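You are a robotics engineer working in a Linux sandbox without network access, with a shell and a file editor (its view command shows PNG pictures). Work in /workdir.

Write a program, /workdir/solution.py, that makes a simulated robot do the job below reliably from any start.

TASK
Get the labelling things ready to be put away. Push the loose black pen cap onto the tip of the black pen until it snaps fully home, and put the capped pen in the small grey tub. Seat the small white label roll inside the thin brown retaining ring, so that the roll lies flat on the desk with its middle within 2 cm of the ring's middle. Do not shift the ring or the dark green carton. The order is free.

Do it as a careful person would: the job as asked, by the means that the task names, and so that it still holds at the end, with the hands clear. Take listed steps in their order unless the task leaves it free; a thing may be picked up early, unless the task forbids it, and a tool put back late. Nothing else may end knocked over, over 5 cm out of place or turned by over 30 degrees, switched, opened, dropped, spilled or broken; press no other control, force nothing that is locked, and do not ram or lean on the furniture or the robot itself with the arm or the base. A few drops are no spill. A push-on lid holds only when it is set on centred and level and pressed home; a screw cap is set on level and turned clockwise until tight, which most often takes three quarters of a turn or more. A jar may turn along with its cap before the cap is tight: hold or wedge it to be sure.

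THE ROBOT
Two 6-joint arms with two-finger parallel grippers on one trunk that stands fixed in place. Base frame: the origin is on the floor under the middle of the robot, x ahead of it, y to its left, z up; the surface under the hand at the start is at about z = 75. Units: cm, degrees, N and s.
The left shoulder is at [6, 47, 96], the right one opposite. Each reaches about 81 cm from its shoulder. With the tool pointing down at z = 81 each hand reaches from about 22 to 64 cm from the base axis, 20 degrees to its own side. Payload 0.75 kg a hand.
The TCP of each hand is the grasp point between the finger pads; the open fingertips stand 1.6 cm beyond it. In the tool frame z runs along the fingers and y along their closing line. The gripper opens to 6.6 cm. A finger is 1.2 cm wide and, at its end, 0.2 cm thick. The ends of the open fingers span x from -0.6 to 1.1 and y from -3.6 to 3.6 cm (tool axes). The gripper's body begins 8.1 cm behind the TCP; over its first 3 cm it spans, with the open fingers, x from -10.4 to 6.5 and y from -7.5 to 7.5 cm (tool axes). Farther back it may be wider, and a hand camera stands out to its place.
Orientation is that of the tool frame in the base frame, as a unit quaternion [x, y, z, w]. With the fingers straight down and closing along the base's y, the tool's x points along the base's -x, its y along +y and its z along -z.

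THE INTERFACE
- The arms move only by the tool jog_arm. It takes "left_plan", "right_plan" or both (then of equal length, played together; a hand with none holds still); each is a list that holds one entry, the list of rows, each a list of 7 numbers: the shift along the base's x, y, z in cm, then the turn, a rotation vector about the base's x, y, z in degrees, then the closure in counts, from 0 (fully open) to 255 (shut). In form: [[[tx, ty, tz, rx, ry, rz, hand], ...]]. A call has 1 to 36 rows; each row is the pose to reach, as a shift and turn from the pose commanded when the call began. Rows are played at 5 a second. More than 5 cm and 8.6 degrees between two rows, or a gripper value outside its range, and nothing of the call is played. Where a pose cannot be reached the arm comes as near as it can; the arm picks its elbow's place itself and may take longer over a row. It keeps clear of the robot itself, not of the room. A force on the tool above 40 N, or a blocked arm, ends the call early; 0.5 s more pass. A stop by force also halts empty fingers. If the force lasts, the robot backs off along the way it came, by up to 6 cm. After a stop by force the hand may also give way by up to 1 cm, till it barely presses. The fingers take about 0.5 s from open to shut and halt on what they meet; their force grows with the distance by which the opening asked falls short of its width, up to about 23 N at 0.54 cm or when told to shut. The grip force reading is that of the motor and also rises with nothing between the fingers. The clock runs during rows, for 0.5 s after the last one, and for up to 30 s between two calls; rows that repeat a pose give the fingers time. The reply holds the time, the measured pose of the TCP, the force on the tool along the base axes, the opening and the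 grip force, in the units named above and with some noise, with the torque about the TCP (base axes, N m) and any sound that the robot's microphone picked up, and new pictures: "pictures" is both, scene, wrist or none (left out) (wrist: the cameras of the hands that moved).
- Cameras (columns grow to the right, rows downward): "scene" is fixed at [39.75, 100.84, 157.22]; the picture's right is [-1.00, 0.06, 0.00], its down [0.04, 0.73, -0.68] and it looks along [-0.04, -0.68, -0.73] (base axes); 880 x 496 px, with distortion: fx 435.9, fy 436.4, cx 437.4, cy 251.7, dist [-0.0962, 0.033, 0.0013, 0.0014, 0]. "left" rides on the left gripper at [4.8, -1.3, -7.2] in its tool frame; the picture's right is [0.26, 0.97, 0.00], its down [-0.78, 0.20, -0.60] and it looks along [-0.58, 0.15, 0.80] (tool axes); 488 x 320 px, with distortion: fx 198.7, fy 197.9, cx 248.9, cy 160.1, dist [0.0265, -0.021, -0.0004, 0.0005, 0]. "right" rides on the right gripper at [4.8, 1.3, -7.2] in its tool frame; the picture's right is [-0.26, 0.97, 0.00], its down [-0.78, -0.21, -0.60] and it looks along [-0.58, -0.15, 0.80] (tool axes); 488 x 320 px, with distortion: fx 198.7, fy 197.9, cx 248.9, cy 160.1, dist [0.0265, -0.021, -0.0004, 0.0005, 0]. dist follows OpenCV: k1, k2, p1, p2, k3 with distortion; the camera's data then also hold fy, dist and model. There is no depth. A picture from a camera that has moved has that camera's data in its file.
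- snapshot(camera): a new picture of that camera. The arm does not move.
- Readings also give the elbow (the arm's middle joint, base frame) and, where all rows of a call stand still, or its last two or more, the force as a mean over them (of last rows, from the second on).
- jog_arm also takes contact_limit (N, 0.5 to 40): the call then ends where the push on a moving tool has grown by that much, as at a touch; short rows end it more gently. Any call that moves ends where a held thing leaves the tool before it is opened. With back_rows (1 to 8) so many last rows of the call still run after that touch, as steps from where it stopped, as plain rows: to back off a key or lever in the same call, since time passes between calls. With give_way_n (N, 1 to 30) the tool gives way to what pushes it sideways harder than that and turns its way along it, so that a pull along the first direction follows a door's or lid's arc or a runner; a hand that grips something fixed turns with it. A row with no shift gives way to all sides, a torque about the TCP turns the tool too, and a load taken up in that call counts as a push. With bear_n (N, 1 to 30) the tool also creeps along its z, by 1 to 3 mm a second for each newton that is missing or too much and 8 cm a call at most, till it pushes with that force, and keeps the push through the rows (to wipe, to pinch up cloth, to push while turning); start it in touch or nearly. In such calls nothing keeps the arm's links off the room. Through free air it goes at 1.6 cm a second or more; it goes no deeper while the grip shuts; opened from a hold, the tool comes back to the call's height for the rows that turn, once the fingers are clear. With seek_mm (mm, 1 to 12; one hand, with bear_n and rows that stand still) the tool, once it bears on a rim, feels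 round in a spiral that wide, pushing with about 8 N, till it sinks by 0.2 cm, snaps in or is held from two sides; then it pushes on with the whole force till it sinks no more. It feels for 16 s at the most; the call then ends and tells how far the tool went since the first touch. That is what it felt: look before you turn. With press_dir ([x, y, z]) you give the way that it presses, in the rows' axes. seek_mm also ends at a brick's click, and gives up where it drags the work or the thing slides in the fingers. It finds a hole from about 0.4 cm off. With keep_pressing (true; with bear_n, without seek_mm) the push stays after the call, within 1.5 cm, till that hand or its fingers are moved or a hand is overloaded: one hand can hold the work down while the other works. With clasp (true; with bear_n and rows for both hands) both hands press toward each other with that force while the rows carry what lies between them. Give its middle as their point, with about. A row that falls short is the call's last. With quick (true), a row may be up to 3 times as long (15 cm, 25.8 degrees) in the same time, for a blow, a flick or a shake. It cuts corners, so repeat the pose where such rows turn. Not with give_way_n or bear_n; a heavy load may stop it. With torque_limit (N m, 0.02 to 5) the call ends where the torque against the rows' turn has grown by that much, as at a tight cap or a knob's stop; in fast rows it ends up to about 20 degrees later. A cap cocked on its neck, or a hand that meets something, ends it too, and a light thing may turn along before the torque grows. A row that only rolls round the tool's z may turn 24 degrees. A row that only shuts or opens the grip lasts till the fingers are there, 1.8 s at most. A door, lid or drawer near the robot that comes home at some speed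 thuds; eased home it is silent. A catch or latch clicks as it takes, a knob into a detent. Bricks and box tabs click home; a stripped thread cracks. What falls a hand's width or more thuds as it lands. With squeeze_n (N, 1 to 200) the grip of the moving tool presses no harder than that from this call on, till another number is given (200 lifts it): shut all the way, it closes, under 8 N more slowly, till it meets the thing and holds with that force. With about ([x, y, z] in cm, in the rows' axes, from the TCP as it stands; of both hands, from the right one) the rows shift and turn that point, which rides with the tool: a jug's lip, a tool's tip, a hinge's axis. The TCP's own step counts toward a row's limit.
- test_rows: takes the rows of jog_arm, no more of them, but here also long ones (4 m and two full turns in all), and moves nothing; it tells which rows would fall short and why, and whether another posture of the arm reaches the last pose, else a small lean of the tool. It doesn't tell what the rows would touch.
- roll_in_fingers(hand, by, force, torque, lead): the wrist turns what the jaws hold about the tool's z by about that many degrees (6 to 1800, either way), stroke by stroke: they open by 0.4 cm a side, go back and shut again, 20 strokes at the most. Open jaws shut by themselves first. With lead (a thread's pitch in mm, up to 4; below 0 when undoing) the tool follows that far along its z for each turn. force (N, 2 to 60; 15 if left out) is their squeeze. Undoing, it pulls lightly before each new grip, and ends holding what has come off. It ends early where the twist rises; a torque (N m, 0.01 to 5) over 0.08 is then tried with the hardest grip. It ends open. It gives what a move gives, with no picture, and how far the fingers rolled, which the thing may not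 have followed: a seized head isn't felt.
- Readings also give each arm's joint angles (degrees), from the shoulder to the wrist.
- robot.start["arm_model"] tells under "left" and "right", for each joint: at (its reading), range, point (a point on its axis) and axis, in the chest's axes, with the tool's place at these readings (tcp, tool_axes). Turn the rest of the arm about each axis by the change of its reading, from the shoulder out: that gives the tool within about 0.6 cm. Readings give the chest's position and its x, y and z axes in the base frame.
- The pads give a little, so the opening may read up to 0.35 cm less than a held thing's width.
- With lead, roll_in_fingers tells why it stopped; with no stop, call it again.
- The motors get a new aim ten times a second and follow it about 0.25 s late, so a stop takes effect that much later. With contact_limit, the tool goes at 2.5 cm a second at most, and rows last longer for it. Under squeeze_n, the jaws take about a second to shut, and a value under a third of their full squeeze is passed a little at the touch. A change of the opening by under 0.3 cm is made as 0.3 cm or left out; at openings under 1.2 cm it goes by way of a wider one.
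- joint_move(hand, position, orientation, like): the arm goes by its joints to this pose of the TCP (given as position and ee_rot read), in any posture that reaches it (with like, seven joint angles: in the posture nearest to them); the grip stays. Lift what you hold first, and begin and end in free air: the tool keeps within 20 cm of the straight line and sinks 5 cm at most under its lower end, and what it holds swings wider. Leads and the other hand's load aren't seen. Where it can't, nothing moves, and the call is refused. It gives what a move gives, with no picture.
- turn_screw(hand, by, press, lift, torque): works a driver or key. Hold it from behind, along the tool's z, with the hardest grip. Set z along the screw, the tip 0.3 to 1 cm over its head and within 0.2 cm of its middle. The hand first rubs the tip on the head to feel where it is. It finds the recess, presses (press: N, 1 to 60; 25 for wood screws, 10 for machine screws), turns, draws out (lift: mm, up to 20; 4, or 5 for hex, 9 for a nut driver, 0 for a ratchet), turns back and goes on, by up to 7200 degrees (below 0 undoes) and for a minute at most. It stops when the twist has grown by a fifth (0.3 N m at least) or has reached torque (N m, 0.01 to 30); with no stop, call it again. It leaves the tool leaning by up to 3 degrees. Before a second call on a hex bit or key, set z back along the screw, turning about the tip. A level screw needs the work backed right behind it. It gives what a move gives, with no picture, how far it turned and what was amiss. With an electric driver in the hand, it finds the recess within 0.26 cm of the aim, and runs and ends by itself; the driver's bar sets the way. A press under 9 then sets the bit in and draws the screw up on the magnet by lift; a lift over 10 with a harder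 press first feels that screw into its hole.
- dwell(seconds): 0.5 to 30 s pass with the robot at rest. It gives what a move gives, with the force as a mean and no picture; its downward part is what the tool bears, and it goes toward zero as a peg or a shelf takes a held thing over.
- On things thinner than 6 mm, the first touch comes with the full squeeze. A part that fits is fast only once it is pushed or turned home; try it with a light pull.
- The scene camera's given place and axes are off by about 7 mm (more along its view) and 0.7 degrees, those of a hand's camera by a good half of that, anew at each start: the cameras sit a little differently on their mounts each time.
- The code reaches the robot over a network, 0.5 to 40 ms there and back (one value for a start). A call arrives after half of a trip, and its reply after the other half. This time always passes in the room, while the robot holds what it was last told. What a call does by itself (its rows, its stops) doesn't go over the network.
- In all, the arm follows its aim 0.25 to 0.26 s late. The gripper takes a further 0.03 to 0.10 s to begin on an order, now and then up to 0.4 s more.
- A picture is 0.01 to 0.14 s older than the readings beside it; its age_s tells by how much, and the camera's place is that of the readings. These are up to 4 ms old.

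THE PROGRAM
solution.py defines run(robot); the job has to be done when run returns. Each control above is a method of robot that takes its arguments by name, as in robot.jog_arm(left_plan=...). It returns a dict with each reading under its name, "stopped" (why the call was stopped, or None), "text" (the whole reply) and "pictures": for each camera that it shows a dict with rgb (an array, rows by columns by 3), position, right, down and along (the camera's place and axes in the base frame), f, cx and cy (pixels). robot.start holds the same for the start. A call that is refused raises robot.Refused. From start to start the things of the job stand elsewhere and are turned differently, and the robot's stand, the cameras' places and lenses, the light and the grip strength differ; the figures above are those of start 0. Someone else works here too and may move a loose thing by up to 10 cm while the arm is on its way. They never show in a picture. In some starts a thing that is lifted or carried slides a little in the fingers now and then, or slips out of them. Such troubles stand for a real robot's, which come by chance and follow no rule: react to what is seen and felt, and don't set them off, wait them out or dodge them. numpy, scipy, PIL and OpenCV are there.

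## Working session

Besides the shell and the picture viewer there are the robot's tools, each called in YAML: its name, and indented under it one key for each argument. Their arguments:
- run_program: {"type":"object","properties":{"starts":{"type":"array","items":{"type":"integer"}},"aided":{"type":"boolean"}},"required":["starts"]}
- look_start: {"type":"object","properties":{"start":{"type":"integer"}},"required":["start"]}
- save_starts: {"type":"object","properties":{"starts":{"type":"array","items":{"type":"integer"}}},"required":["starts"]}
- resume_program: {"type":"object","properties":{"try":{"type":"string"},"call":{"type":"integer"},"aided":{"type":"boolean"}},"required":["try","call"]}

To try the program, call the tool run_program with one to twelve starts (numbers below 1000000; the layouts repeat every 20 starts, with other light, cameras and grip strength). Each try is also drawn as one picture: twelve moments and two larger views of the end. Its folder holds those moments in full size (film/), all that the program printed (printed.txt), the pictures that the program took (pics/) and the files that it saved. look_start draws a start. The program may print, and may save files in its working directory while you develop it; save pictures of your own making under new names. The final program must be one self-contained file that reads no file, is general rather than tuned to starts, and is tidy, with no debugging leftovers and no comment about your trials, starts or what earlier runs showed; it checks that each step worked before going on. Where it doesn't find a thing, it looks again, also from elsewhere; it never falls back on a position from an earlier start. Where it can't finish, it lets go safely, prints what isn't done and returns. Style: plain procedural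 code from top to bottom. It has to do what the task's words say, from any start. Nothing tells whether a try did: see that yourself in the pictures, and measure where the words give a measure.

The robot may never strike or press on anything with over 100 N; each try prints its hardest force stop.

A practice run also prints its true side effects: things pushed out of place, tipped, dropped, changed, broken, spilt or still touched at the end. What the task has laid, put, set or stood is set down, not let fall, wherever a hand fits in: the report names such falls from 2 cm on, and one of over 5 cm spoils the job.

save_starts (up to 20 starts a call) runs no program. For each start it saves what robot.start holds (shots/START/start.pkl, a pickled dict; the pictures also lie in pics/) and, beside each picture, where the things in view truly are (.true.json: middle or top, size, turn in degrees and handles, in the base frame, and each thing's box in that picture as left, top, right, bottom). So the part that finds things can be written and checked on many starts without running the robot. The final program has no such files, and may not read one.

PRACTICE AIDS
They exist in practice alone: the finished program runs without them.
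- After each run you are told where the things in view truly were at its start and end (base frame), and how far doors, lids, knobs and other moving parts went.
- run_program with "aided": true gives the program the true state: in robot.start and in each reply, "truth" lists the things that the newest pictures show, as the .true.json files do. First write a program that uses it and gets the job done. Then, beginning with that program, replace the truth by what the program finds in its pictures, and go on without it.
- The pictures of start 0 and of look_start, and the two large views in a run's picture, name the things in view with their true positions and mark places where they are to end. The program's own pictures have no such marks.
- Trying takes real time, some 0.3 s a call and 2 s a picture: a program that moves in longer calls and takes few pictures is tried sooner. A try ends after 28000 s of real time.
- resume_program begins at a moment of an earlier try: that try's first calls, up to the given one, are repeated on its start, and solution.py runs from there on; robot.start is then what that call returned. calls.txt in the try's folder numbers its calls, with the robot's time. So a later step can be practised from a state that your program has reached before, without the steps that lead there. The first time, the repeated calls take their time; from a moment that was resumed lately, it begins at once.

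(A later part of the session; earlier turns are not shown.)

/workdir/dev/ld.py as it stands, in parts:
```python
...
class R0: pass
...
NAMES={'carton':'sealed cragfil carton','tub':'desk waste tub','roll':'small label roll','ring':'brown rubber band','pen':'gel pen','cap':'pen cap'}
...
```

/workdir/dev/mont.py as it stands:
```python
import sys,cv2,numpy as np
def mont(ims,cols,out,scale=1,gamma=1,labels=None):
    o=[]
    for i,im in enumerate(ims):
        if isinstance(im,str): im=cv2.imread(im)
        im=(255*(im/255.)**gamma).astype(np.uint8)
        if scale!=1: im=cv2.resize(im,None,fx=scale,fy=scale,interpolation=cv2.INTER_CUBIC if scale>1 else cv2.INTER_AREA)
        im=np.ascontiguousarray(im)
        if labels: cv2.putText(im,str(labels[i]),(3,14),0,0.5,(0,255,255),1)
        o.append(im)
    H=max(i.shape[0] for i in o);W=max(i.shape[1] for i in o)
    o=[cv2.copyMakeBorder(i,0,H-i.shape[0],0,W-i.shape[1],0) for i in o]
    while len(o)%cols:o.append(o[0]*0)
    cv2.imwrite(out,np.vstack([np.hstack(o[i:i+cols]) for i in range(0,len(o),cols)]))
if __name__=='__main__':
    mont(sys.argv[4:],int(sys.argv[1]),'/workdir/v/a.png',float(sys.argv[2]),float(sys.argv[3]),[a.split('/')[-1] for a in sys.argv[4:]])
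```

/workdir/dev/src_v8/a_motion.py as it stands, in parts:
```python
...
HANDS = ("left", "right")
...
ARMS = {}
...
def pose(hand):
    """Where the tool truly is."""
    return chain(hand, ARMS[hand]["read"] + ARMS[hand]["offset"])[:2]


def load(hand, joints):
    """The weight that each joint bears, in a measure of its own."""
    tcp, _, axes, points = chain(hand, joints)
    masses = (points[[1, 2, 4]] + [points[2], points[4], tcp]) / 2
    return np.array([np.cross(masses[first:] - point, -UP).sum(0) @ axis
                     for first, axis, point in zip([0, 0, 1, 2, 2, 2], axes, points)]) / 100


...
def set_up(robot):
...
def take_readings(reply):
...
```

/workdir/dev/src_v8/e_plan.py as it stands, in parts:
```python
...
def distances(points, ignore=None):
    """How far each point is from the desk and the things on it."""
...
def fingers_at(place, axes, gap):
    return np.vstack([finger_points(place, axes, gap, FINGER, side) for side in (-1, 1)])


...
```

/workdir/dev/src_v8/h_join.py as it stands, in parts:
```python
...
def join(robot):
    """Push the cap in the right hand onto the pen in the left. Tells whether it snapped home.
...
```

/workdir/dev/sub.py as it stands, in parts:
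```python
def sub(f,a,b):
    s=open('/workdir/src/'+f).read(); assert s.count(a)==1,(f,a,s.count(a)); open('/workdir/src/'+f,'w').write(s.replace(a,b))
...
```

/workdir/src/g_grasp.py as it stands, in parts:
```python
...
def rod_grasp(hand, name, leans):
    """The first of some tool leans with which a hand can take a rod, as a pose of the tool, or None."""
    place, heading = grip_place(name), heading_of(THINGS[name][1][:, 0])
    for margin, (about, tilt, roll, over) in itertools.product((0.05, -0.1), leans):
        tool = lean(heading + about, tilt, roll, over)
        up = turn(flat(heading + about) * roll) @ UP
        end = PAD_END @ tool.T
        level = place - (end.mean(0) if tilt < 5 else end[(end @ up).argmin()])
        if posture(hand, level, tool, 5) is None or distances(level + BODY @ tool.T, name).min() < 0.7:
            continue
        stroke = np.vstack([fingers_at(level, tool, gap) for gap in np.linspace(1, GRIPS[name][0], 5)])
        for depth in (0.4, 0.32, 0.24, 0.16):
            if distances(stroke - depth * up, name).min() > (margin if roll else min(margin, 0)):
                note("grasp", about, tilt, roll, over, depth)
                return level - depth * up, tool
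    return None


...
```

```bash
cd /workdir/dev; cat > an90.py <<'E'
from ld import *
import os
for d in sorted(sum([glob.glob('/workdir/runs/%s*'%a) for a in sys.argv[1:]],[])):
    if not os.path.exists(d+'/log.pkl'): continue
    L=pickle.load(open(d+'/log.pkl','rb')); last=None; r=R0(); r.start=L[0][2]; set_up(r)
    for h in HANDS: ARMS[h]['offset'],ARMS[h]['mount']=L[-1][3]['cal'][h]
    for i,l in enumerate(L):
        if 'left_ee_rot' in l[2]: take_readings(l[2])
        if ARMS['left']['gap']<1.2: break
        for x in l[2].get('truth') or []:
            if x['name']==NAMES['pen']:
                c=np.array(x['centre']+[x['yaw']])
                if last is not None and np.abs(c-last[0]).max()>0.05:
                    low=fingers_at(*pose('left'),ARMS['left']['gap'])[:,2].min()-85.3
                    print(os.path.basename(d),last[1],i,last[0],'->',c,'/'.join(l[3]['stack'][3:]),'low %.2f'%low)
                last=c,i
E
python3 an90.py 039 038 036 035 034
```

```text
034_start326 36 37 [ 52.    4.2  85.8 -90. ] -> [ 50.1   1.8  85.8 -92. ] take/approach/travel/swing/follow/play low 2.41
034_start330 42 43 [ 57.   -0.8  85.8 -90. ] -> [ 57.   -0.8  85.7 -90. ] take/lower/settle/nudge/play low -0.90
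034_start330 43 44 [ 57.   -0.8  85.7 -90. ] -> [ 57.   -0.8  85.8 -90. ] take/lower/settle/nudge/play low 0.23
034_start335 36 37 [ 52.   -0.8  85.8 -90. ] -> [ 48.1  -4.4  85.8 -90. ] take/approach/travel/swing/follow/play low 2.95
038_start52 32 33 [ 57.   -0.8  85.8 -90. ] -> [ 55.9  -1.7  85.8 -90. ] take/approach/travel/swing/follow/play low 6.98
038_start52 33 34 [ 55.9  -1.7  85.8 -90. ] -> [ 55.7  -1.9  85.8 -90. ] take/approach/look_round/look low 6.98
038_start52 34 35 [ 55.7  -1.9  85.8 -90. ] -> [ 51.6  -4.8  85.8 -89. ] take/approach/travel/swing/follow/play low 6.96
038_start52 60 61 [ 51.6  -4.8  85.8 -89. ] -> [ 51.6  -4.8  85.7 -89. ] take/lower/glide/follow/play low -0.02
039_start330 42 43 [ 57.   -0.8  85.8 -90. ] -> [ 57.   -0.8  85.7 -90. ] take/lower/settle/nudge/play low -0.18
039_start330 43 44 [ 57.   -0.8  85.7 -90. ] -> [ 57.   -0.8  85.8 -90. ] take/lower/settle/nudge/play low 0.26
039_start330 44 45 [ 57.   -0.8  85.8 -90. ] -> [ 57.   -0.9  85.8 -91. ] take/lower/settle/nudge/play low 0.63
039_start410 43 44 [ 57.   -0.8  85.8 -90. ] -> [ 57.   -0.9  85.8 -90. ] take/lower/settle/glide/follow/play low 0.05
039_start410 44 45 [ 57.   -0.9  85.8 -90. ] -> [ 57.   -0.9  85.8 -91. ] take/lower/settle/nudge/play low -0.08
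039_start410 47 48 [ 57.   -0.9  85.8 -91. ] -> [ 57.   -0.9  85.7 -91. ] take/lower/glide/follow/play low -0.24
039_start50 40 41 [ 57.   -0.8  85.8 -90. ] -> [ 55.3  -3.3  85.8 -87. ] take/lower/glide/follow/play low 0.93
039_start52 41 42 [ 57.   -0.8  85.8 -90. ] -> [ 57.   -0.9  85.8 -90. ] take/lower/settle/glide/follow/play low 0.55
039_start70 40 41 [ 57.   -0.8  85.8 -90. ] -> [ 52.9  -5.   85.8 -91. ] take/lower/glide/follow/play low 1.13
039_start70 47 48 [ 52.9  -5.   85.8 -91. ] -> [ 52.9  -5.   85.7 -91. ] take/lower/glide/follow/play low -0.06
039_start70 49 50 [ 52.9  -5.   85.7 -91. ] -> [ 52.9  -5.   85.8 -91. ] take/rise/glide/follow/play low 4.61
```

```bash
cd /workdir/dev; cat ../runs/039_start72/notes.txt | cut -c1-150 | tail -22; python3 - <<'E'
from ld import *
L=pickle.load(open('/workdir/runs/039_start72/log.pkl','rb')); r=R0(); r.start=L[0][2]; set_up(r)
for h in HANDS: ARMS[h]['offset'],ARMS[h]['mount']=L[-1][3]['cal'][h]
for i,l in enumerate(L):
    if 'left_ee_rot' in l[2]: take_readings(l[2])
    for x in l[2].get('truth') or []:
        if x['name']==NAMES['pen'] and i>38:
            p,a=pose('left'); print(i,'/'.join(l[3]['stack'][3:6]),x['centre'],x['yaw'],x.get('tilt'),(x['centre']-p)@a,ARMS['left']['gap'])
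E
```

```text
31 [60, 58, 74, 96, 33, 31, 67, 64, 0, 19, 73, 91, 52, 70, 108, 90, 74, 91]
31 carton [53.06, -4.66, 85.17] 0.19
31 tub [46.64, 9.14, 80.86] 149.25
31 roll [58.01, -31.05, 78.65] -0.0
31 ring [40.9, -26.44, 74.93] 0.01
31 pen [56.99, -0.45, 85.77] 0.16
31 cap [52.89, -8.47, 85.79] 89.83
32 grasp 0 45 -10 True 0.32
38 seen pen [56.95, -0.48, 85.64] 0.15
38 grasp 0 45 -10 True 0.16
43 down [-0.03, 0.0, 0.12]
45 gap pen 0.84
49 grasp 0 45 0 True 0.4
55 seen cap [52.86, -8.41, 85.78] 90.4
55 grasp 0 45 0 True 0.4
60 down [-0.04, 0.03, 0.1]
62 gap cap 0.89
63 cpu 25.61
39 take/approach/travel [57.0, -0.8, 85.8] -90.0 90 [-1.82  0.53  3.43] 6.6
40 take/set_gap/play [57.0, -0.8, 85.8] -90.0 90 [-1.74  0.62  3.31] 2.18
41 take/lower/glide [57.0, -0.8, 85.8] -90.0 90 [-1.48 -0.29  1.71] 2.18
42 take/lower/settle [57.0, -0.8, 85.8] -90.0 90 [-0.98 -0.15  1.15] 2.18
43 take/lower/glide [57.0, -0.8, 85.8] -90.0 90 [-0.68 -0.12  1.01] 2.18
44 take/look [57.0, -0.8, 85.8] -90.0 90 [-0.68 -0.12  1.01] 2.18
45 take/set_gap/play [57.0, -1.3, 85.9] -90.0 90 [-0.67  0.3   1.  ] 0.84
46 take/rise/glide [55.7, 0.1, 90.5] -96.0 77 [-0.98  0.27  1.39] 0.84
47 take/park/travel [46.2, 25.9, 86.8] 123.0 102 [-0.87 -0.27  1.51] 0.84
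48 take/park/travel [42.3, 29.0, 89.6] 170.0 70 [-0.81 -0.1   1.64] 0.84
49 take/set_gap/play [42.2, 29.0, 89.6] 170.0 70 [-0.84 -0.08  1.69] 0.84
50 take/approach/travel [42.1, 29.0, 89.6] 170.0 70 [-0.84 -0.03  1.71] 0.84
51 take/approach/look_round [42.1, 29.0, 89.6] 170.0 70 [-0.84 -0.03  1.71] 0.84
52 take/approach/travel [42.1, 29.0, 89.7] 170.0 70 [-0.75 -0.03  1.64] 0.84
53 take/approach/look_round [42.1, 29.0, 89.7] 170.0 70 [-0.75 -0.03  1.64] 0.84
54 take/approach/travel [42.1, 29.0, 89.7] 170.0 70 [-0.75 -0.04  1.66] 0.84
55 take/approach/look_round [42.1, 29.0, 89.7] 170.0 70 [-0.75 -0.04  1.66] 0.84
56 take/approach/travel [42.1, 29.1, 89.7] 170.0 70 [-0.84 -0.05  1.61] 0.84
57 take/set_gap/play [42.1, 29.1, 89.7] 170.0 70 [-0.85 -0.03  1.65] 0.84
58 take/lower/glide [42.1, 29.1, 89.7] 170.0 70 [-0.85 -0.04  1.65] 0.84
59 take/lower/settle [42.1, 29.1, 89.7] 170.0 70 [-0.86 -0.04  1.66] 0.84
60 take/lower/glide [42.1, 29.1, 89.7] 170.0 70 [-0.87 -0.04  1.67] 0.84
61 take/look [42.1, 29.1, 89.7] 170.0 70 [-0.87 -0.04  1.67] 0.84
62 take/set_gap/play [42.1, 29.1, 89.8] 170.0 70 [-0.8  -0.04  1.62] 0.84
63 take/rise/glide [42.1, 29.1, 89.8] 170.0 70 [-0.82 -0.04  1.62] 0.84
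```

```bash
cd /workdir/dev; python3 - <<'E'
from sub import *
sub('g_grasp.py','itertools.product((0.05, -0.1), leans)','itertools.product((-0.05, -0.15), leans)')
sub('g_grasp.py','''for depth in (0.4, 0.32, 0.24, 0.16):
            if distances(stroke - depth * up, name).min() > (margin if roll else min(margin, 0)):''','''for depth in (0.4, 0.35, 0.3, 0.25, 0.2):
            if distances(stroke - depth * up, name).min() > margin:''')
E
python3 an88.py | sort -n | cut -c1-170; python3 build.py; cat res.py
```

```text
0 035  | pen [3.95 4.24 0.49] hd -0 shift 0.45 [(45, 0, 0.4)]  | cap [-0.12 -3.76  0.7 ] hd 90 shift 0.00 [(45, 0, 0.4)] 
1 035  | pen [3.97 4.22 0.42] hd -0 shift 0.45 [(45, 0, 0.4)]  | cap [-0.14 -3.74  0.56] hd 90 shift 0.00 [(45, 0, 0.4)] 
2 034  | pen [3.95 4.21 0.44] hd -0 shift 0.45 [(45, 0, 0.4)]  | cap [-0.16 -3.75  0.57] hd 90 shift 0.00 [(45, 0, 0.4)] 
3 035  | pen [3.96 4.22 0.45] hd -0 shift 0.45 [(45, 0, 0.4)]  | cap [-0.14 -3.78  0.71] hd 90 shift 0.00 [(45, 0, 0.4)] 
4 036  | pen [3.96 4.21 0.44] hd -0 shift 0.45 [(45, 0, 0.4)]  | cap [-0.12 -3.77  0.72] hd 90 shift 0.00 [(45, 0, 0.4)] 
5 036  | pen [3.97 4.21 0.43] hd -0 shift 0.45 [(45, 0, 0.4)]  | cap [-0.16 -3.78  0.67] hd 90 shift 0.00 [(45, 0, 0.4)] 
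6 034  | pen [2.07 1.79 0.43] hd -2 shift 0.00 [(45, 0, 0.4)]  | cap [-0.14 -3.77  0.58] hd 90 shift 0.00 [(45, 0, 0.4)] 
7 036  | pen [3.99 4.22 0.43] hd -0 shift 0.45 [(45, 0, 0.4)]  | cap [-0.15 -3.66  0.49] hd 90 shift 0.00 [(45, 0, 0.4)] 
8 034  | pen [3.98 4.2  0.5 ] hd -0 shift 0.45 [(45, 0, 0.4)]  | cap [-0.16 -3.64  0.49] hd 90 shift 0.00 [(45, 0, 0.4)] 
9 036  | pen [3.98 4.22 0.43] hd -0 shift 0.45 [(45, 0, 0.4)]  | cap [-0.16 -3.73  0.52] hd 91 shift 0.00 [(45, 0, 0.4)] 
10 039  | pen [3.99 4.2  0.42] hd -0 shift 0.45 [(45, -10, 0.3)] -> [(45, -10, 0.25)] | cap [-0.16 -3.75  0.6 ] hd 90 shift 0.00 [(45, 0, 0.4)] 
11 034  | pen [3.98 4.22 0.46] hd -0 shift 0.45 [(45, 0, 0.4)]  | cap [-0.17 -3.73  0.6 ] hd 90 shift 0.00 [(45, 0, 0.4)] 
12 039  | pen [3.98 4.22 0.46] hd 0 shift 0.45 [(45, -5, 0.4)] -> [(45, -10, 0.3)] | cap [-0.15 -3.76  0.63] hd 90 shift 0.00 [(45, 0, 0.4)] 
13 036  | pen [3.98 4.23 0.43] hd -0 shift 0.45 [(45, 0, 0.4)]  | cap [-0.17 -3.75  0.56] hd 90 shift 0.00 [(45, 0, 0.4)] 
14 036  | pen [3.98 4.2  0.41] hd -0 shift 0.45 [(45, 0, 0.4)]  | cap [-0.15 -3.65  0.5 ] hd 91 shift 0.00 [(45, 0, 0.4)] 
15 035  | pen [3.98 4.2  0.42] hd -0 shift 0.45 [(45, 0, 0.4)]  | cap [-0.1  -3.53  0.46] hd 91 shift 0.00 [(45, 0, 0.4)] 
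16 030  | pen [3.99 4.2  0.44] hd -0 shift 0.45 [(45, 0, 0.4)]  | cap [-0.16 -3.7   0.51] hd 91 shift 0.00 [(45, 0, 0.4)] 
17 024  | pen [3.96 4.22 0.43] hd -0 shift 0.45 [(45, 0, 0.4)]  | cap [-0.15 -3.73  0.57] hd 90 shift 0.00 [(45, 0, 0.4)] 
18 018  | pen [3.97 4.23 0.47] hd -0 shift 0.45 [(45, 0, 0.4)]  | cap [-0.1  -3.65  0.47] hd 91 shift 0.00 [(45, 0, 0.4)] 
19 026  | pen [3.98 4.22 0.42] hd -0 shift 0.45 [(45, 0, 0.4)]  | cap [-0.12 -3.66  0.58] hd 90 shift 0.00 [(45, 0, 0.4)] 
"""res.py NNN: end state and events of each try"""
from ld import *
import os,re
for d in sorted(glob.glob('/workdir/runs/%s_*'%sys.argv[1]),key=lambda s:int(s.split('start')[1])):
    N=open(d+'/notes.txt').read().split('\n')
    st=[l for l in N if ' thread ' in l]; pr=[l for l in N if ' press ' in l and 'REPLY' not in l]
    print('==',os.path.basename(d),'threads',len(st),'stalls',max([int(l.split()[-1]) for l in st] or [0]),'press',' '.join(pr[-1].split()[2:4]) if pr else '-', 'grasps',[' '.join(l.split()[3:]) for l in N if ' grasp ' in l][1::2],open(d+'/printed.txt').read().count('done: '),'done')
    last=None;n=0
    for l in N:
        if re.search('TROUBLE|REPLY|search|back|Traceback|Error',l) and not l.endswith("['heard: snap']"):
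            k=l.split(' ',1)[1]
            if k!=last and n<int(sys.argv[2] if len(sys.argv)>2 else 10): print('  ',l.replace('jog_arm attempt/','')[:200]); n+=1
            last=k
```

run_program:
  starts: [90,110,72,92,60,61,63,65,67,68]
  aided: true

```text
start 90: the program ran to its end; ended at 245 s after 164 calls; force stops 0; side effects: none; picture: runs/040_start90/film.png
truly, at the start (base frame, cm): gel pen middle [57.0, -0.8, 85.8], turned -90.0 degrees; desk waste tub middle [46.5, 18.0, 78.0], turned -118.0 degrees; small label roll middle [58.0, -28.2, 76.8], turned 114.0 degrees; bare desk strip top [47.7, 8.0, 75.0], turned -90.0 degrees; near dust flap of the y-series carton middle [61.7, 47.5, 86.7], turned to 142.0 degrees (shut 0.0, open 150.0); pen cap middle [52.7, -8.5, 85.7], turned 0.0 degrees; ink pad middle [67.0, 62.0, 75.6], turned -90.0 degrees; sealed cragfil carton middle [53.0, -5.0, 80.1], turned -90.0 degrees; y-series carton tuck flap middle [72.8, 41.1, 95.7], turned to 18.0 degrees (shut 4.0, open 90.0); brown rubber band middle [42.1, -39.5, 75.1], turned -89.0 degrees; rubber stamp middle [76.0, 62.0, 78.9], turned -90.0 degrees
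truly, at the end (base frame, cm): gel pen middle [46.7, 17.5, 77.9], turned 22.0 degrees; desk waste tub middle [46.2, 18.4, 78.0], turned -118.0 degrees; small label roll middle [42.2, -39.5, 76.8], turned 112.0 degrees; bare desk strip top [47.7, 8.0, 75.0], turned -90.0 degrees; pen cap middle [43.8, 23.2, 76.2], turned -174.0 degrees; brown rubber band middle [42.1, -39.5, 75.1], turned -89.0 degrees; near dust flap of the y-series carton middle [61.7, 47.5, 86.7], turned to 142.0 degrees (shut 0.0, open 150.0); sealed cragfil carton middle [53.1, -5.0, 80.1], turned -90.0 degrees; tester switch middle [69.4, -29.6, 78.9], turned to -12.0 degrees (shut -12.0, open 12.0); y-series carton tuck flap middle [72.8, 41.1, 95.7], turned to 18.0 degrees (shut 4.0, open 90.0); y-series carton lid middle [72.8, 41.0, 90.4], turned to 100.0 degrees (shut 0.0, open 175.0); sponge middle [67.0, -45.0, 76.6]; lot k pouch middle [72.1, 32.3, 77.2]; lot k pouch middle [72.0, 32.4, 76.3]; lot k pouch middle [71.7, 32.3, 75.4]; test key middle [74.8, -29.6, 78.8], slid to -0.0 (shut 0.0, open 0.2)
truly, parts that move: near dust flap of the y-series carton turns from 0 (shut) to 150 (open) degrees: 142 at the start, 142 to 142 on the way, 142 at the end; y-series carton tuck flap turns from 4 (shut) to 90 (open) degrees: 18 at the start, 18 to 18 on the way, 18 at the end; y-series carton lid turns from 0 (shut) to 175 (open) degrees: 100 at the start, 100 to 100 on the way, 100 at the end; tester switch turns from -12 (shut) to 12 (open) degrees: -12 at the start, -12 to -12 on the way, -12 at the end; test key slides from 0 (shut) to 2 (open) mm: -0 at the start, -0 to -0 on the way, -0 at the end; contact bar turns from 0 (shut) to 110 (open) degrees: 110 at the start, 110 to 110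 on the way, 110 at the end
done: cap the pen
done: put the pen in the tub
done: seat the roll in the ring

start 110: the program ran to its end; ended at 246 s after 164 calls; force stops 0; side effects: none; picture: runs/040_start110/film.png
truly, at the start (base frame, cm): gel pen middle [57.0, -0.8, 85.8], turned -90.0 degrees; desk waste tub middle [46.5, 18.0, 78.0], turned -118.0 degrees; small label roll middle [58.0, -28.2, 76.8], turned 114.0 degrees; bare desk strip top [47.7, 8.0, 75.0], turned -90.0 degrees; pen cap middle [52.7, -8.5, 85.7], turned 0.0 degrees; sealed cragfil carton middle [53.0, -5.0, 80.1], turned -90.0 degrees; brown rubber band middle [42.1, -39.5, 75.1], turned -89.0 degrees; near dust flap of the y-series carton middle [61.7, 47.5, 86.7], turned to 142.0 degrees (shut 0.0, open 150.0); ink pad middle [67.0, 62.0, 75.6], turned -90.0 degrees; tester switch middle [69.4, -29.6, 78.9], turned to -12.0 degrees (shut -12.0, open 12.0); y-series carton tuck flap middle [72.8, 41.1, 95.7], turned to 18.0 degrees (shut 4.0, open 90.0)
truly, at the end (base frame, cm): gel pen middle [46.9, 17.3, 77.9], turned 36.0 degrees; desk waste tub middle [46.4, 18.3, 78.0], turned -118.0 degrees; small label roll middle [42.2, -39.5, 76.8], turned 112.0 degrees; bare desk strip top [47.7, 8.0, 75.0], turned -90.0 degrees; pen cap middle [44.0, 23.1, 76.2], turned -175.0 degrees; brown rubber band middle [42.1, -39.5, 75.1], turned -89.0 degrees; near dust flap of the y-series carton middle [61.7, 47.5, 86.7], turned to 142.0 degrees (shut 0.0, open 150.0); sealed cragfil carton middle [53.0, -5.3, 80.1], turned -91.0 degrees; tester switch middle [69.4, -29.6, 78.9], turned to -12.0 degrees (shut -12.0, open 12.0); y-series carton tuck flap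 middle [72.8, 41.1, 95.7], turned to 18.0 degrees (shut 4.0, open 90.0); y-series carton lid middle [72.8, 41.0, 90.4], turned to 100.0 degrees (shut 0.0, open 175.0); sponge middle [67.0, -45.0, 76.6]; lot k pouch middle [72.1, 32.3, 77.2]; lot k pouch middle [72.0, 32.4, 76.3]; lot k pouch middle [71.7, 32.3, 75.4]; test key middle [74.8, -29.6, 78.8], slid to -0.0 (shut 0.0, open 0.2)
truly, parts that move: near dust flap of the y-series carton turns from 0 (shut) to 150 (open) degrees: 142 at the start, 142 to 142 on the way, 142 at the end; tester switch turns from -12 (shut) to 12 (open) degrees: -12 at the start, -12 to -12 on the way, -12 at the end; y-series carton tuck flap turns from 4 (shut) to 90 (open) degrees: 18 at the start, 18 to 18 on the way, 18 at the end; y-series carton lid turns from 0 (shut) to 175 (open) degrees: 100 at the start, 100 to 100 on the way, 100 at the end; test key slides from 0 (shut) to 2 (open) mm: -0 at the start, -0 to -0 on the way, -0 at the end; contact bar turns from 0 (shut) to 110 (open) degrees: 110 at the start, 110 to 110 on the way, 110 at the end
done: cap the pen
done: put the pen in the tub
done: seat the roll in the ring

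start 72: the program ran to its end; ended at 264 s after 168 calls; force stops 0; side effects: none; picture: runs/040_start72/film.png
truly, at the start (base frame, cm): gel pen middle [57.0, -0.8, 85.8], turned -90.0 degrees; desk waste tub middle [46.6, 8.9, 78.0], turned 60.0 degrees; small label roll middle [57.9, -31.4, 76.8], turned -64.0 degrees; bare desk strip top [47.7, 8.0, 75.0], turned -90.0 degrees; pen cap middle [52.7, -8.5, 85.7], turned 0.0 degrees; sealed cragfil carton middle [53.0, -5.0, 80.1], turned -90.0 degrees; brown rubber band middle [40.7, -26.7, 75.1], turned -89.0 degrees
truly, at the end (base frame, cm): gel pen middle [45.7, 8.9, 77.9], turned -85.0 degrees; desk waste tub middle [46.8, 9.0, 78.0], turned 60.0 degrees; small label roll middle [40.7, -26.6, 76.8], turned -59.0 degrees; bare desk strip top [47.7, 8.0, 75.0], turned -90.0 degrees; brown rubber band middle [40.7, -26.7, 75.1], turned -89.0 degrees; near dust flap of the y-series carton middle [61.7, 47.5, 86.7], turned to 142.0 degrees (shut 0.0, open 150.0); pen cap middle [52.1, 9.6, 76.2], turned 76.0 degrees; sealed cragfil carton middle [53.0, -5.0, 80.1], turned -90.0 degrees; tester switch middle [69.4, -29.6, 78.9], turned to -12.0 degrees (shut -12.0, open 12.0); y-series carton tuck flap middle [72.8, 41.1, 95.7], turned to 18.0 degrees (shut 4.0, open 90.0); y-series carton lid middle [72.8, 41.0, 90.4], turned to 100.0 degrees (shut 0.0, open 175.0); sponge middle [67.0, -45.0, 76.6]; lot k pouch middle [72.1, 32.4, 77.2]; test key middle [74.8, -29.6, 78.8], slid to -0.0 (shut 0.0, open 0.2); protective film middle [71.9, 17.5, 75.6], its own corners [[63.4, 20.4, 75.6], [63.9, 13.5, 75.6], [79.6, 14.6, 75.6], [79.1, 21.5, 75.6]], 100% lying open; filmed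 phone screen middle [71.5, 17.5, 75.4], turned -86.0 degrees
truly, parts that move: near dust flap of the y-series carton turns from 0 (shut) to 150 (open) degrees: 142 at the start, 142 to 142 on the way, 142 at the end; y-series carton tuck flap turns from 4 (shut) to 90 (open) degrees: 18 at the start, 18 to 18 on the way, 18 at the end; y-series carton lid turns from 0 (shut) to 175 (open) degrees: 100 at the start, 100 to 100 on the way, 100 at the end; tester switch turns from -12 (shut) to 12 (open) degrees: -12 at the start, -12 to -12 on the way, -12 at the end; test key slides from 0 (shut) to 2 (open) mm: -0 at the start, -0 to -0 on the way, -0 at the end; contact bar turns from 0 (shut) to 110 (open) degrees: 110 at the start, 110 to 110 on the way, 110 at the end
done: cap the pen
done: put the pen in the tub
done: seat the roll in the ring

start 92: the program ran to its end; ended at 253 s after 154 calls; force stops 0; side effects: none; picture: runs/040_start92/film.png
truly, at the start (base frame, cm): gel pen middle [57.0, -0.8, 85.8], turned -90.0 degrees; desk waste tub middle [46.6, 8.9, 78.0], turned 60.0 degrees; small label roll middle [57.9, -31.4, 76.8], turned -64.0 degrees; near dust flap of the y-series carton middle [61.7, 47.5, 86.7], turned to 142.0 degrees (shut 0.0, open 150.0); pen cap middle [52.7, -8.5, 85.7], turned 0.0 degrees; brown rubber band middle [40.7, -26.7, 75.1], turned -89.0 degrees; ink pad middle [67.0, 62.0, 75.6], turned -90.0 degrees; sealed cragfil carton middle [53.0, -5.0, 80.1], turned -90.0 degrees; y-series carton tuck flap middle [72.8, 41.1, 95.7], turned to 18.0 degrees (shut 4.0, open 90.0)
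truly, at the end (base frame, cm): gel pen middle [45.5, 8.8, 77.9], turned -84.0 degrees; desk waste tub middle [46.6, 8.9, 78.0], turned 60.0 degrees; small label roll middle [40.7, -26.9, 76.8], turned -62.0 degrees; bare desk strip top [47.7, 8.0, 75.0], turned -90.0 degrees; brown rubber band middle [40.7, -26.7, 75.1], turned -89.0 degrees; near dust flap of the y-series carton middle [61.7, 47.5, 86.7], turned to 142.0 degrees (shut 0.0, open 150.0); pen cap middle [51.9, 9.6, 76.3], turned 53.0 degrees; sealed cragfil carton middle [53.0, -5.0, 80.1], turned -90.0 degrees; tester switch middle [69.4, -29.6, 78.9], turned to -12.0 degrees (shut -12.0, open 12.0); y-series carton tuck flap middle [72.8, 41.1, 95.7], turned to 18.0 degrees (shut 4.0, open 90.0); y-series carton lid middle [72.8, 41.0, 90.4], turned to 100.0 degrees (shut 0.0, open 175.0); sponge middle [67.0, -45.0, 76.6]; lot k pouch middle [72.1, 32.4, 77.2]; lot k pouch middle [71.9, 32.4, 76.3]; test key middle [74.8, -29.6, 78.8], slid to -0.0 (shut 0.0, open 0.2); protective film middle [71.9, 17.5, 75.6], its own corners [[63.4, 20.4, 75.6], [63.9, 13.5, 75.6], [79.6, 14.6, 75.6], [79.1, 21.5, 75.6]], 100% lying open
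truly, parts that move: near dust flap of the y-series carton turns from 0 (shut) to 150 (open) degrees: 142 at the start, 142 to 142 on the way, 142 at the end; y-series carton tuck flap turns from 4 (shut) to 90 (open) degrees: 18 at the start, 18 to 18 on the way, 18 at the end; y-series carton lid turns from 0 (shut) to 175 (open) degrees: 100 at the start, 100 to 100 on the way, 100 at the end; tester switch turns from -12 (shut) to 12 (open) degrees: -12 at the start, -12 to -12 on the way, -12 at the end; test key slides from 0 (shut) to 2 (open) mm: -0 at the start, -0 to -0 on the way, -0 at the end; contact bar turns from 0 (shut) to 110 (open) degrees: 110 at the start, 110 to 110 on the way, 110 at the end
done: cap the pen
done: put the pen in the tub
done: seat the roll in the ring

start 60: the program ran to its end; ended at 291 s after 183 calls; force stops 0; side effects: none; picture: runs/040_start60/film.png
truly, at the start (base frame, cm): gel pen middle [52.0, 4.2, 85.8], turned -90.0 degrees; desk waste tub middle [41.5, 23.1, 78.0], turned 51.0 degrees; small label roll middle [40.9, -28.9, 76.8], turned 176.0 degrees; bare desk strip top [42.7, 13.0, 75.0], turned -90.0 degrees; pen cap middle [47.7, -3.5, 85.7], turned 0.0 degrees; sealed cragfil carton middle [48.0, 0.0, 80.1], turned -90.0 degrees; bare phone screen middle [66.2, 13.5, 75.4], turned -93.0 degrees; protective film middle [66.9, 22.5, 75.6], its own corners [[58.4, 25.4, 75.6], [58.9, 18.5, 75.6], [74.6, 19.6, 75.6], [74.1, 26.5, 75.6]], 100% lying open; filmed phone screen middle [66.5, 22.5, 75.4], turned -86.0 degrees; brown rubber band middle [48.1, -12.3, 75.1], turned -89.0 degrees; silicone work mat middle [67.5, 13.0, 75.1], turned -89.0 degrees; lot h pouch middle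 [67.1, 3.2, 75.6]; y-series carton tuck flap middle [67.8, 46.1, 95.7], turned to 18.0 degrees (shut 4.0, open 90.0); near dust flap of the y-series carton middle [56.7, 52.5, 86.7], turned to 142.0 degrees (shut 0.0, open 150.0); lot k pouch middle [67.1, 37.4, 77.2]; y-series carton lid middle [67.8, 46.0, 90.4], turned to 100.0 degrees (shut 0.0, open 175.0)
truly, at the end (base frame, cm): gel pen middle [41.7, 22.3, 78.1], turned 22.0 degrees; desk waste tub middle [41.4, 23.4, 78.0], turned 51.0 degrees; small label roll middle [48.1, -12.2, 76.8], turned -151.0 degrees; bare desk strip top [42.7, 13.0, 75.0], turned -90.0 degrees; pen cap middle [40.1, 28.5, 76.4], turned -168.0 degrees; near dust flap of the y-series carton middle [56.7, 52.5, 86.7], turned to 142.0 degrees (shut 0.0, open 150.0); brown rubber band middle [48.1, -12.3, 75.1], turned -89.0 degrees; tester switch middle [64.4, -24.6, 78.9], turned to -12.0 degrees (shut -12.0, open 12.0); sponge middle [62.0, -40.0, 76.6]; y-series carton tuck flap middle [67.8, 46.1, 95.7], turned to 18.0 degrees (shut 4.0, open 90.0); y-series carton lid middle [67.8, 46.0, 90.4], turned to 100.0 degrees (shut 0.0, open 175.0); lot k pouch middle [67.1, 37.4, 77.2]; test key middle [69.8, -24.6, 78.8], slid to -0.0 (shut 0.0, open 0.2); lot k pouch middle [66.9, 37.4, 76.3]; protective film middle [66.9, 22.5, 75.6], its own corners [[58.4, 25.4, 75.6], [58.9, 18.5, 75.6], [74.6, 19.6, 75.6], [74.1, 26.5, 75.6]], 100% lying open; filmed phone screen middle [66.5, 22.5, 75.4], turned -86.0 degrees
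truly, parts that move: y-series carton tuck flap turns from 4 (shut) to 90 (open) degrees: 18 at the start, 18 to 18 on the way, 18 at the end; near dust flap of the y-series carton turns from 0 (shut) to 150 (open) degrees: 142 at the start, 142 to 142 on the way, 142 at the end; y-series carton lid turns from 0 (shut) to 175 (open) degrees: 100 at the start, 100 to 100 on the way, 100 at the end; tester switch turns from -12 (shut) to 12 (open) degrees: -12 at the start, -12 to -12 on the way, -12 at the end; test key slides from 0 (shut) to 2 (open) mm: -0 at the start, -0 to -0 on the way, -0 at the end; contact bar turns from 0 (shut) to 110 (open) degrees: 110 at the start, 110 to 110 on the way, 110 at the end
done: cap the pen
done: put the pen in the tub
done: seat the roll in the ring

start 61: the program ran to its end; ended at 290 s after 185 calls; force stops 0; side effects: none; picture: runs/040_start61/film.png
truly, at the start (base frame, cm): gel pen middle [52.0, 4.2, 85.8], turned -90.0 degrees; desk waste tub middle [43.7, 25.6, 78.0], turned -168.0 degrees; small label roll middle [52.3, -22.0, 76.8], turned 81.0 degrees; bare desk strip top [42.7, 13.0, 75.0], turned -90.0 degrees; pen cap middle [47.7, -3.5, 85.7], turned 0.0 degrees; sealed cragfil carton middle [48.0, 0.0, 80.1], turned -90.0 degrees; brown rubber band middle [36.2, -26.2, 75.1], turned -89.0 degrees; bare phone screen middle [66.2, 13.5, 75.4], turned -93.0 degrees; tester switch middle [64.4, -24.6, 78.9], turned to -12.0 degrees (shut -12.0, open 12.0); silicone work mat middle [67.5, 13.0, 75.1], turned -89.0 degrees; protective film middle [66.9, 22.5, 75.6], its own corners [[58.4, 25.4, 75.6], [58.9, 18.5, 75.6], [74.6, 19.6, 75.6], [74.1, 26.5, 75.6]], 100% lying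 open; filmed phone screen middle [66.5, 22.5, 75.4], turned -86.0 degrees; lot h pouch middle [67.1, 3.2, 75.6]
truly, at the end (base frame, cm): gel pen middle [44.1, 26.6, 77.9], turned 152.0 degrees; desk waste tub middle [43.7, 25.6, 78.0], turned -168.0 degrees; small label roll middle [36.2, -26.2, 76.8], turned 75.0 degrees; bare desk strip top [42.7, 13.0, 75.0], turned -90.0 degrees; brown rubber band middle [36.2, -26.2, 75.1], turned -89.0 degrees; pen cap middle [41.6, 20.7, 76.2], turned -44.0 degrees; near dust flap of the y-series carton middle [56.7, 52.5, 86.7], turned to 142.0 degrees (shut 0.0, open 150.0); tester switch middle [64.4, -24.6, 78.9], turned to -12.0 degrees (shut -12.0, open 12.0); sponge middle [62.0, -40.0, 76.6]; y-series carton tuck flap middle [67.8, 46.1, 95.7], turned to 18.0 degrees (shut 4.0, open 90.0); y-series carton lid middle [67.8, 46.0, 90.4], turned to 100.0 degrees (shut 0.0, open 175.0); test key middle [69.8, -24.6, 78.8], slid to -0.0 (shut 0.0, open 0.2); lot k pouch middle [67.1, 37.4, 77.2]; lot k pouch middle [66.9, 37.4, 76.3]; protective film middle [66.9, 22.5, 75.6], its own corners [[58.4, 25.4, 75.6], [58.9, 18.5, 75.6], [74.6, 19.6, 75.6], [74.1, 26.5, 75.6]], 100% lying open; sealed cragfil carton middle [48.0, 0.0, 80.1], turned -90.0 degrees
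truly, parts that move: tester switch turns from -12 (shut) to 12 (open) degrees: -12 at the start, -12 to -12 on the way, -12 at the end; near dust flap of the y-series carton turns from 0 (shut) to 150 (open) degrees: 142 at the start, 142 to 142 on the way, 142 at the end; y-series carton tuck flap turns from 4 (shut) to 90 (open) degrees: 18 at the start, 18 to 18 on the way, 18 at the end; y-series carton lid turns from 0 (shut) to 175 (open) degrees: 100 at the start, 100 to 100 on the way, 100 at the end; test key slides from 0 (shut) to 2 (open) mm: -0 at the start, -0 to -0 on the way, -0 at the end; contact bar turns from 0 (shut) to 110 (open) degrees: 110 at the start, 110 to 110 on the way, 110 at the end
done: cap the pen
done: put the pen in the tub
done: seat the roll in the ring

start 63: the program ran to its end; ended at 306 s after 205 calls; force stops 0; side effects: none; picture: runs/040_start63/film.png
truly, at the start (base frame, cm): gel pen middle [52.0, 4.2, 85.8], turned -90.0 degrees; desk waste tub middle [35.9, 25.4, 78.0], turned 37.0 degrees; small label roll middle [52.7, -17.0, 76.8], turned -95.0 degrees; bare desk strip top [42.7, 13.0, 75.0], turned -90.0 degrees; pen cap middle [47.7, -3.5, 85.7], turned 0.0 degrees; sealed cragfil carton middle [48.0, 0.0, 80.1], turned -90.0 degrees; brown rubber band middle [35.5, -36.4, 75.1], turned -89.0 degrees; bare phone screen middle [66.2, 13.5, 75.4], turned -93.0 degrees; tester switch middle [64.4, -24.6, 78.9], turned to -12.0 degrees (shut -12.0, open 12.0); silicone work mat middle [67.5, 13.0, 75.1], turned -89.0 degrees; protective film middle [66.9, 22.5, 75.6], its own corners [[58.4, 25.4, 75.6], [58.9, 18.5, 75.6], [74.6, 19.6, 75.6], [74.1, 26.5, 75.6]], 100% lying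 open; filmed phone screen middle [66.5, 22.5, 75.4], turned -86.0 degrees; lot h pouch middle [67.1, 3.2, 75.6]
truly, at the end (base frame, cm): gel pen middle [36.5, 25.4, 77.9], turned 78.0 degrees; desk waste tub middle [35.5, 25.7, 78.0], turned 39.0 degrees; small label roll middle [35.7, -36.5, 76.8], turned -96.0 degrees; bare desk strip top [42.7, 13.0, 75.0], turned -90.0 degrees; brown rubber band middle [35.5, -36.4, 75.1], turned -89.0 degrees; pen cap middle [30.3, 27.0, 76.2], turned -136.0 degrees; near dust flap of the y-series carton middle [56.7, 52.5, 86.7], turned to 142.0 degrees (shut 0.0, open 150.0); tester switch middle [64.4, -24.6, 78.9], turned to -12.0 degrees (shut -12.0, open 12.0); y-series carton tuck flap middle [67.8, 46.1, 95.7], turned to 18.0 degrees (shut 4.0, open 90.0); sponge middle [62.0, -40.0, 76.6]; y-series carton lid middle [67.8, 46.0, 90.4], turned to 100.0 degrees (shut 0.0, open 175.0); lot k pouch middle [67.1, 37.4, 77.2]; protective film middle [66.9, 22.5, 75.6], its own corners [[58.4, 25.4, 75.6], [58.9, 18.5, 75.6], [74.6, 19.6, 75.6], [74.1, 26.5, 75.6]], 100% lying open; lot k pouch middle [66.9, 37.4, 76.3]; filmed phone screen middle [66.5, 22.5, 75.4], turned -86.0 degrees; lot k pouch middle [66.7, 37.4, 75.4]
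truly, parts that move: tester switch turns from -12 (shut) to 12 (open) degrees: -12 at the start, -12 to -12 on the way, -12 at the end; near dust flap of the y-series carton turns from 0 (shut) to 150 (open) degrees: 142 at the start, 142 to 142 on the way, 142 at the end; y-series carton tuck flap turns from 4 (shut) to 90 (open) degrees: 18 at the start, 18 to 18 on the way, 18 at the end; y-series carton lid turns from 0 (shut) to 175 (open) degrees: 100 at the start, 100 to 100 on the way, 100 at the end; test key slides from 0 (shut) to 2 (open) mm: -0 at the start, -0 to -0 on the way, -0 at the end; contact bar turns from 0 (shut) to 110 (open) degrees: 110 at the start, 110 to 110 on the way, 110 at the end
seat_roll: the roll slipped out of the fingers
done: cap the pen
done: put the pen in the tub
done: seat the roll in the ring

start 65: the program ran to its end; ended at 245 s after 164 calls; force stops 0; side effects: none; picture: runs/040_start65/film.png
truly, at the start (base frame, cm): gel pen middle [52.0, 4.2, 85.8], turned -90.0 degrees; desk waste tub middle [40.2, 20.3, 78.0], turned 127.0 degrees; small label roll middle [48.3, -15.9, 76.8], turned -111.0 degrees; bare desk strip top [42.7, 13.0, 75.0], turned -90.0 degrees; pen cap middle [47.7, -3.5, 85.7], turned 0.0 degrees; brown rubber band middle [36.4, -14.5, 75.1], turned -89.0 degrees; near dust flap of the y-series carton middle [56.7, 52.5, 86.7], turned to 142.0 degrees (shut 0.0, open 150.0); sealed cragfil carton middle [48.0, 0.0, 80.1], turned -90.0 degrees; ink pad middle [62.0, 67.0, 75.6], turned -90.0 degrees; y-series carton tuck flap middle [67.8, 46.1, 95.7], turned to 18.0 degrees (shut 4.0, open 90.0)
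truly, at the end (base frame, cm): gel pen middle [41.3, 20.3, 77.9], turned 87.0 degrees; desk waste tub middle [40.2, 20.3, 78.0], turned 127.0 degrees; small label roll middle [36.4, -14.5, 76.8], turned -110.0 degrees; bare desk strip top [42.7, 13.0, 75.0], turned -90.0 degrees; pen cap middle [34.8, 20.1, 76.2], turned -110.0 degrees; brown rubber band middle [36.4, -14.5, 75.1], turned -89.0 degrees; near dust flap of the y-series carton middle [56.7, 52.5, 86.7], turned to 142.0 degrees (shut 0.0, open 150.0); tester switch middle [64.4, -24.6, 78.9], turned to -12.0 degrees (shut -12.0, open 12.0); sponge middle [62.0, -40.0, 76.6]; y-series carton tuck flap middle [67.8, 46.1, 95.7], turned to 18.0 degrees (shut 4.0, open 90.0); y-series carton lid middle [67.8, 46.0, 90.4], turned to 100.0 degrees (shut 0.0, open 175.0); lot k pouch middle [67.1, 37.3, 77.2]; lot k pouch middle [67.0, 37.4, 76.3]; protective film middle [66.9, 22.4, 75.6], its own corners [[58.4, 25.4, 75.6], [58.9, 18.5, 75.6], [74.6, 19.6, 75.6], [74.1, 26.5, 75.6]], 100% lying open; filmed phone screen middle [66.5, 22.5, 75.4], turned -86.0 degrees; test key middle [69.8, -24.6, 78.8], slid to -0.0 (shut 0.0, open 0.2)
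truly, parts that move: near dust flap of the y-series carton turns from 0 (shut) to 150 (open) degrees: 142 at the start, 142 to 142 on the way, 142 at the end; y-series carton tuck flap turns from 4 (shut) to 90 (open) degrees: 18 at the start, 18 to 18 on the way, 18 at the end; y-series carton lid turns from 0 (shut) to 175 (open) degrees: 100 at the start, 100 to 100 on the way, 100 at the end; tester switch turns from -12 (shut) to 12 (open) degrees: -12 at the start, -12 to -12 on the way, -12 at the end; test key slides from 0 (shut) to 2 (open) mm: -0 at the start, -0 to -0 on the way, -0 at the end; contact bar turns from 0 (shut) to 110 (open) degrees: 110 at the start, 110 to 110 on the way, 110 at the end
done: cap the pen
done: put the pen in the tub
done: seat the roll in the ring

start 67: the program ran to its end; ended at 248 s after 165 calls; force stops 0; side effects: none; picture: runs/040_start67/film.png
truly, at the start (base frame, cm): gel pen middle [52.0, 4.2, 85.8], turned -90.0 degrees; desk waste tub middle [38.8, 30.8, 78.0], turned -85.0 degrees; small label roll middle [43.0, -36.1, 76.8], turned 21.0 degrees; bare desk strip top [42.7, 13.0, 75.0], turned -90.0 degrees; near dust flap of the y-series carton middle [56.7, 52.5, 86.7], turned to 142.0 degrees (shut 0.0, open 150.0); ink pad middle [62.0, 67.0, 75.6], turned -90.0 degrees; pen cap middle [47.7, -3.5, 85.7], turned 0.0 degrees; rubber stamp middle [71.0, 67.0, 78.9], turned -90.0 degrees; brown rubber band middle [45.8, -16.9, 75.1], turned -89.0 degrees; sealed cragfil carton middle [48.0, 0.0, 80.1], turned -90.0 degrees; y-series carton tuck flap middle [67.8, 46.1, 95.7], turned to 18.0 degrees (shut 4.0, open 90.0); tuck-top y-series carton middle [68.0, 52.0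, 80.1], turned -92.0 degrees; y-series carton lid middle [67.8, 46.0, 90.4], turned to 100.0 degrees (shut 0.0, open 175.0)
truly, at the end (base frame, cm): gel pen middle [39.7, 30.2, 77.9], turned 55.0 degrees; desk waste tub middle [38.8, 30.8, 78.0], turned -85.0 degrees; small label roll middle [46.0, -16.9, 76.8], turned 23.0 degrees; bare desk strip top [42.7, 13.0, 75.0], turned -90.0 degrees; pen cap middle [34.2, 33.5, 76.2], turned -143.0 degrees; brown rubber band middle [45.8, -16.9, 75.1], turned -89.0 degrees; tester switch middle [64.4, -24.6, 78.9], turned to -12.0 degrees (shut -12.0, open 12.0); near dust flap of the y-series carton middle [56.7, 52.5, 86.7], turned to 142.0 degrees (shut 0.0, open 150.0); sponge middle [62.0, -40.0, 76.6]; y-series carton tuck flap middle [67.8, 46.1, 95.7], turned to 18.0 degrees (shut 4.0, open 90.0); y-series carton lid middle [67.8, 46.0, 90.4], turned to 100.0 degrees (shut 0.0, open 175.0); lot k pouch middle [67.1, 37.3, 77.2]; test key middle [69.8, -24.6, 78.8], slid to -0.0 (shut 0.0, open 0.2); protective film middle [66.9, 22.4, 75.6], its own corners [[58.4, 25.4, 75.6], [58.9, 18.5, 75.6], [74.6, 19.6, 75.6], [74.1, 26.5, 75.6]], 100% lying open; filmed phone screen middle [66.5, 22.5, 75.4], turned -86.0 degrees; lot k pouch middle [67.0, 37.4, 76.3]
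truly, parts that move: near dust flap of the y-series carton turns from 0 (shut) to 150 (open) degrees: 142 at the start, 142 to 142 on the way, 142 at the end; y-series carton tuck flap turns from 4 (shut) to 90 (open) degrees: 18 at the start, 18 to 18 on the way, 18 at the end; y-series carton lid turns from 0 (shut) to 175 (open) degrees: 100 at the start, 100 to 100 on the way, 100 at the end; tester switch turns from -12 (shut) to 12 (open) degrees: -12 at the start, -12 to -12 on the way, -12 at the end; test key slides from 0 (shut) to 2 (open) mm: -0 at the start, -0 to -0 on the way, -0 at the end; contact bar turns from 0 (shut) to 110 (open) degrees: 110 at the start, 110 to 110 on the way, 110 at the end
done: cap the pen
done: put the pen in the tub
done: seat the roll in the ring

start 68: the program ran to its end; ended at 283 s after 182 calls; force stops 0; side effects: none; picture: runs/040_start68/film.png
truly, at the start (base frame, cm): gel pen middle [52.0, 4.2, 85.8], turned -90.0 degrees; desk waste tub middle [45.8, 17.4, 78.0], turned -38.0 degrees; small label roll middle [40.4, -13.5, 76.8], turned -50.0 degrees; bare desk strip top [42.7, 13.0, 75.0], turned -90.0 degrees; pen cap middle [47.7, -3.5, 85.7], turned 0.0 degrees; brown rubber band middle [36.2, -25.7, 75.1], turned -89.0 degrees; sealed cragfil carton middle [48.0, 0.0, 80.1], turned -90.0 degrees; tester switch middle [64.4, -24.6, 78.9], turned to -12.0 degrees (shut -12.0, open 12.0); test key middle [69.8, -24.6, 78.8], slid to -0.0 (shut 0.0, open 0.2); sponge middle [62.0, -40.0, 76.6]; screen tester middle [71.0, -19.0, 77.4], turned -90.0 degrees; contact bar middle [74.2, -6.9, 85.2], turned to 110.0 degrees (shut 0.0, open 110.0); bare phone screen middle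 [66.2, 13.5, 75.4], turned -93.0 degrees; silicone work mat middle [67.5, 13.0, 75.1], turned -89.0 degrees; protective film middle [66.9, 22.4, 75.6], its own corners [[58.4, 25.4, 75.6], [58.9, 18.5, 75.6], [74.6, 19.6, 75.6], [74.1, 26.5, 75.6]], 100% lying open; filmed phone screen middle [66.5, 22.5, 75.4], turned -86.0 degrees
truly, at the end (base frame, cm): gel pen middle [46.9, 17.7, 77.9], turned 101.0 degrees; desk waste tub middle [45.8, 17.4, 78.0], turned -38.0 degrees; small label roll middle [36.4, -25.8, 76.8], turned -48.0 degrees; bare desk strip top [42.7, 13.0, 75.0], turned -90.0 degrees; brown rubber band middle [36.2, -25.7, 75.1], turned -89.0 degrees; pen cap middle [40.7, 15.8, 76.2], turned -109.0 degrees; tester switch middle [64.4, -24.6, 78.9], turned to -12.0 degrees (shut -12.0, open 12.0); near dust flap of the y-series carton middle [56.7, 52.5, 86.7], turned to 142.0 degrees (shut 0.0, open 150.0); sponge middle [62.0, -40.0, 76.6]; y-series carton tuck flap middle [67.8, 46.1, 95.7], turned to 18.0 degrees (shut 4.0, open 90.0); y-series carton lid middle [67.8, 46.0, 90.4], turned to 100.0 degrees (shut 0.0, open 175.0); test key middle [69.8, -24.6, 78.8], slid to -0.0 (shut 0.0, open 0.2); lot k pouch middle [67.1, 37.3, 77.2]; lot k pouch middle [67.0, 37.4, 76.3]; protective film middle [66.9, 22.4, 75.6], its own corners [[58.4, 25.4, 75.6], [58.9, 18.5, 75.6], [74.6, 19.6, 75.6], [74.1, 26.5, 75.6]], 100% lying open; filmed phone screen middle [66.5, 22.5, 75.4], turned -86.0 degrees
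truly, parts that move: tester switch turns from -12 (shut) to 12 (open) degrees: -12 at the start, -12 to -12 on the way, -12 at the end; test key slides from 0 (shut) to 2 (open) mm: -0 at the start, -0 to -0 on the way, -0 at the end; contact bar turns from 0 (shut) to 110 (open) degrees: 110 at the start, 110 to 110 on the way, 110 at the end; y-series carton tuck flap turns from 4 (shut) to 90 (open) degrees: 18 at the start, 18 to 18 on the way, 18 at the end; near dust flap of the y-series carton turns from 0 (shut) to 150 (open) degrees: 142 at the start, 142 to 142 on the way, 142 at the end; y-series carton lid turns from 0 (shut) to 175 (open) degrees: 100 at the start, 100 to 100 on the way, 100 at the end
done: cap the pen
done: put the pen in the tub
done: seat the roll in the ring
```

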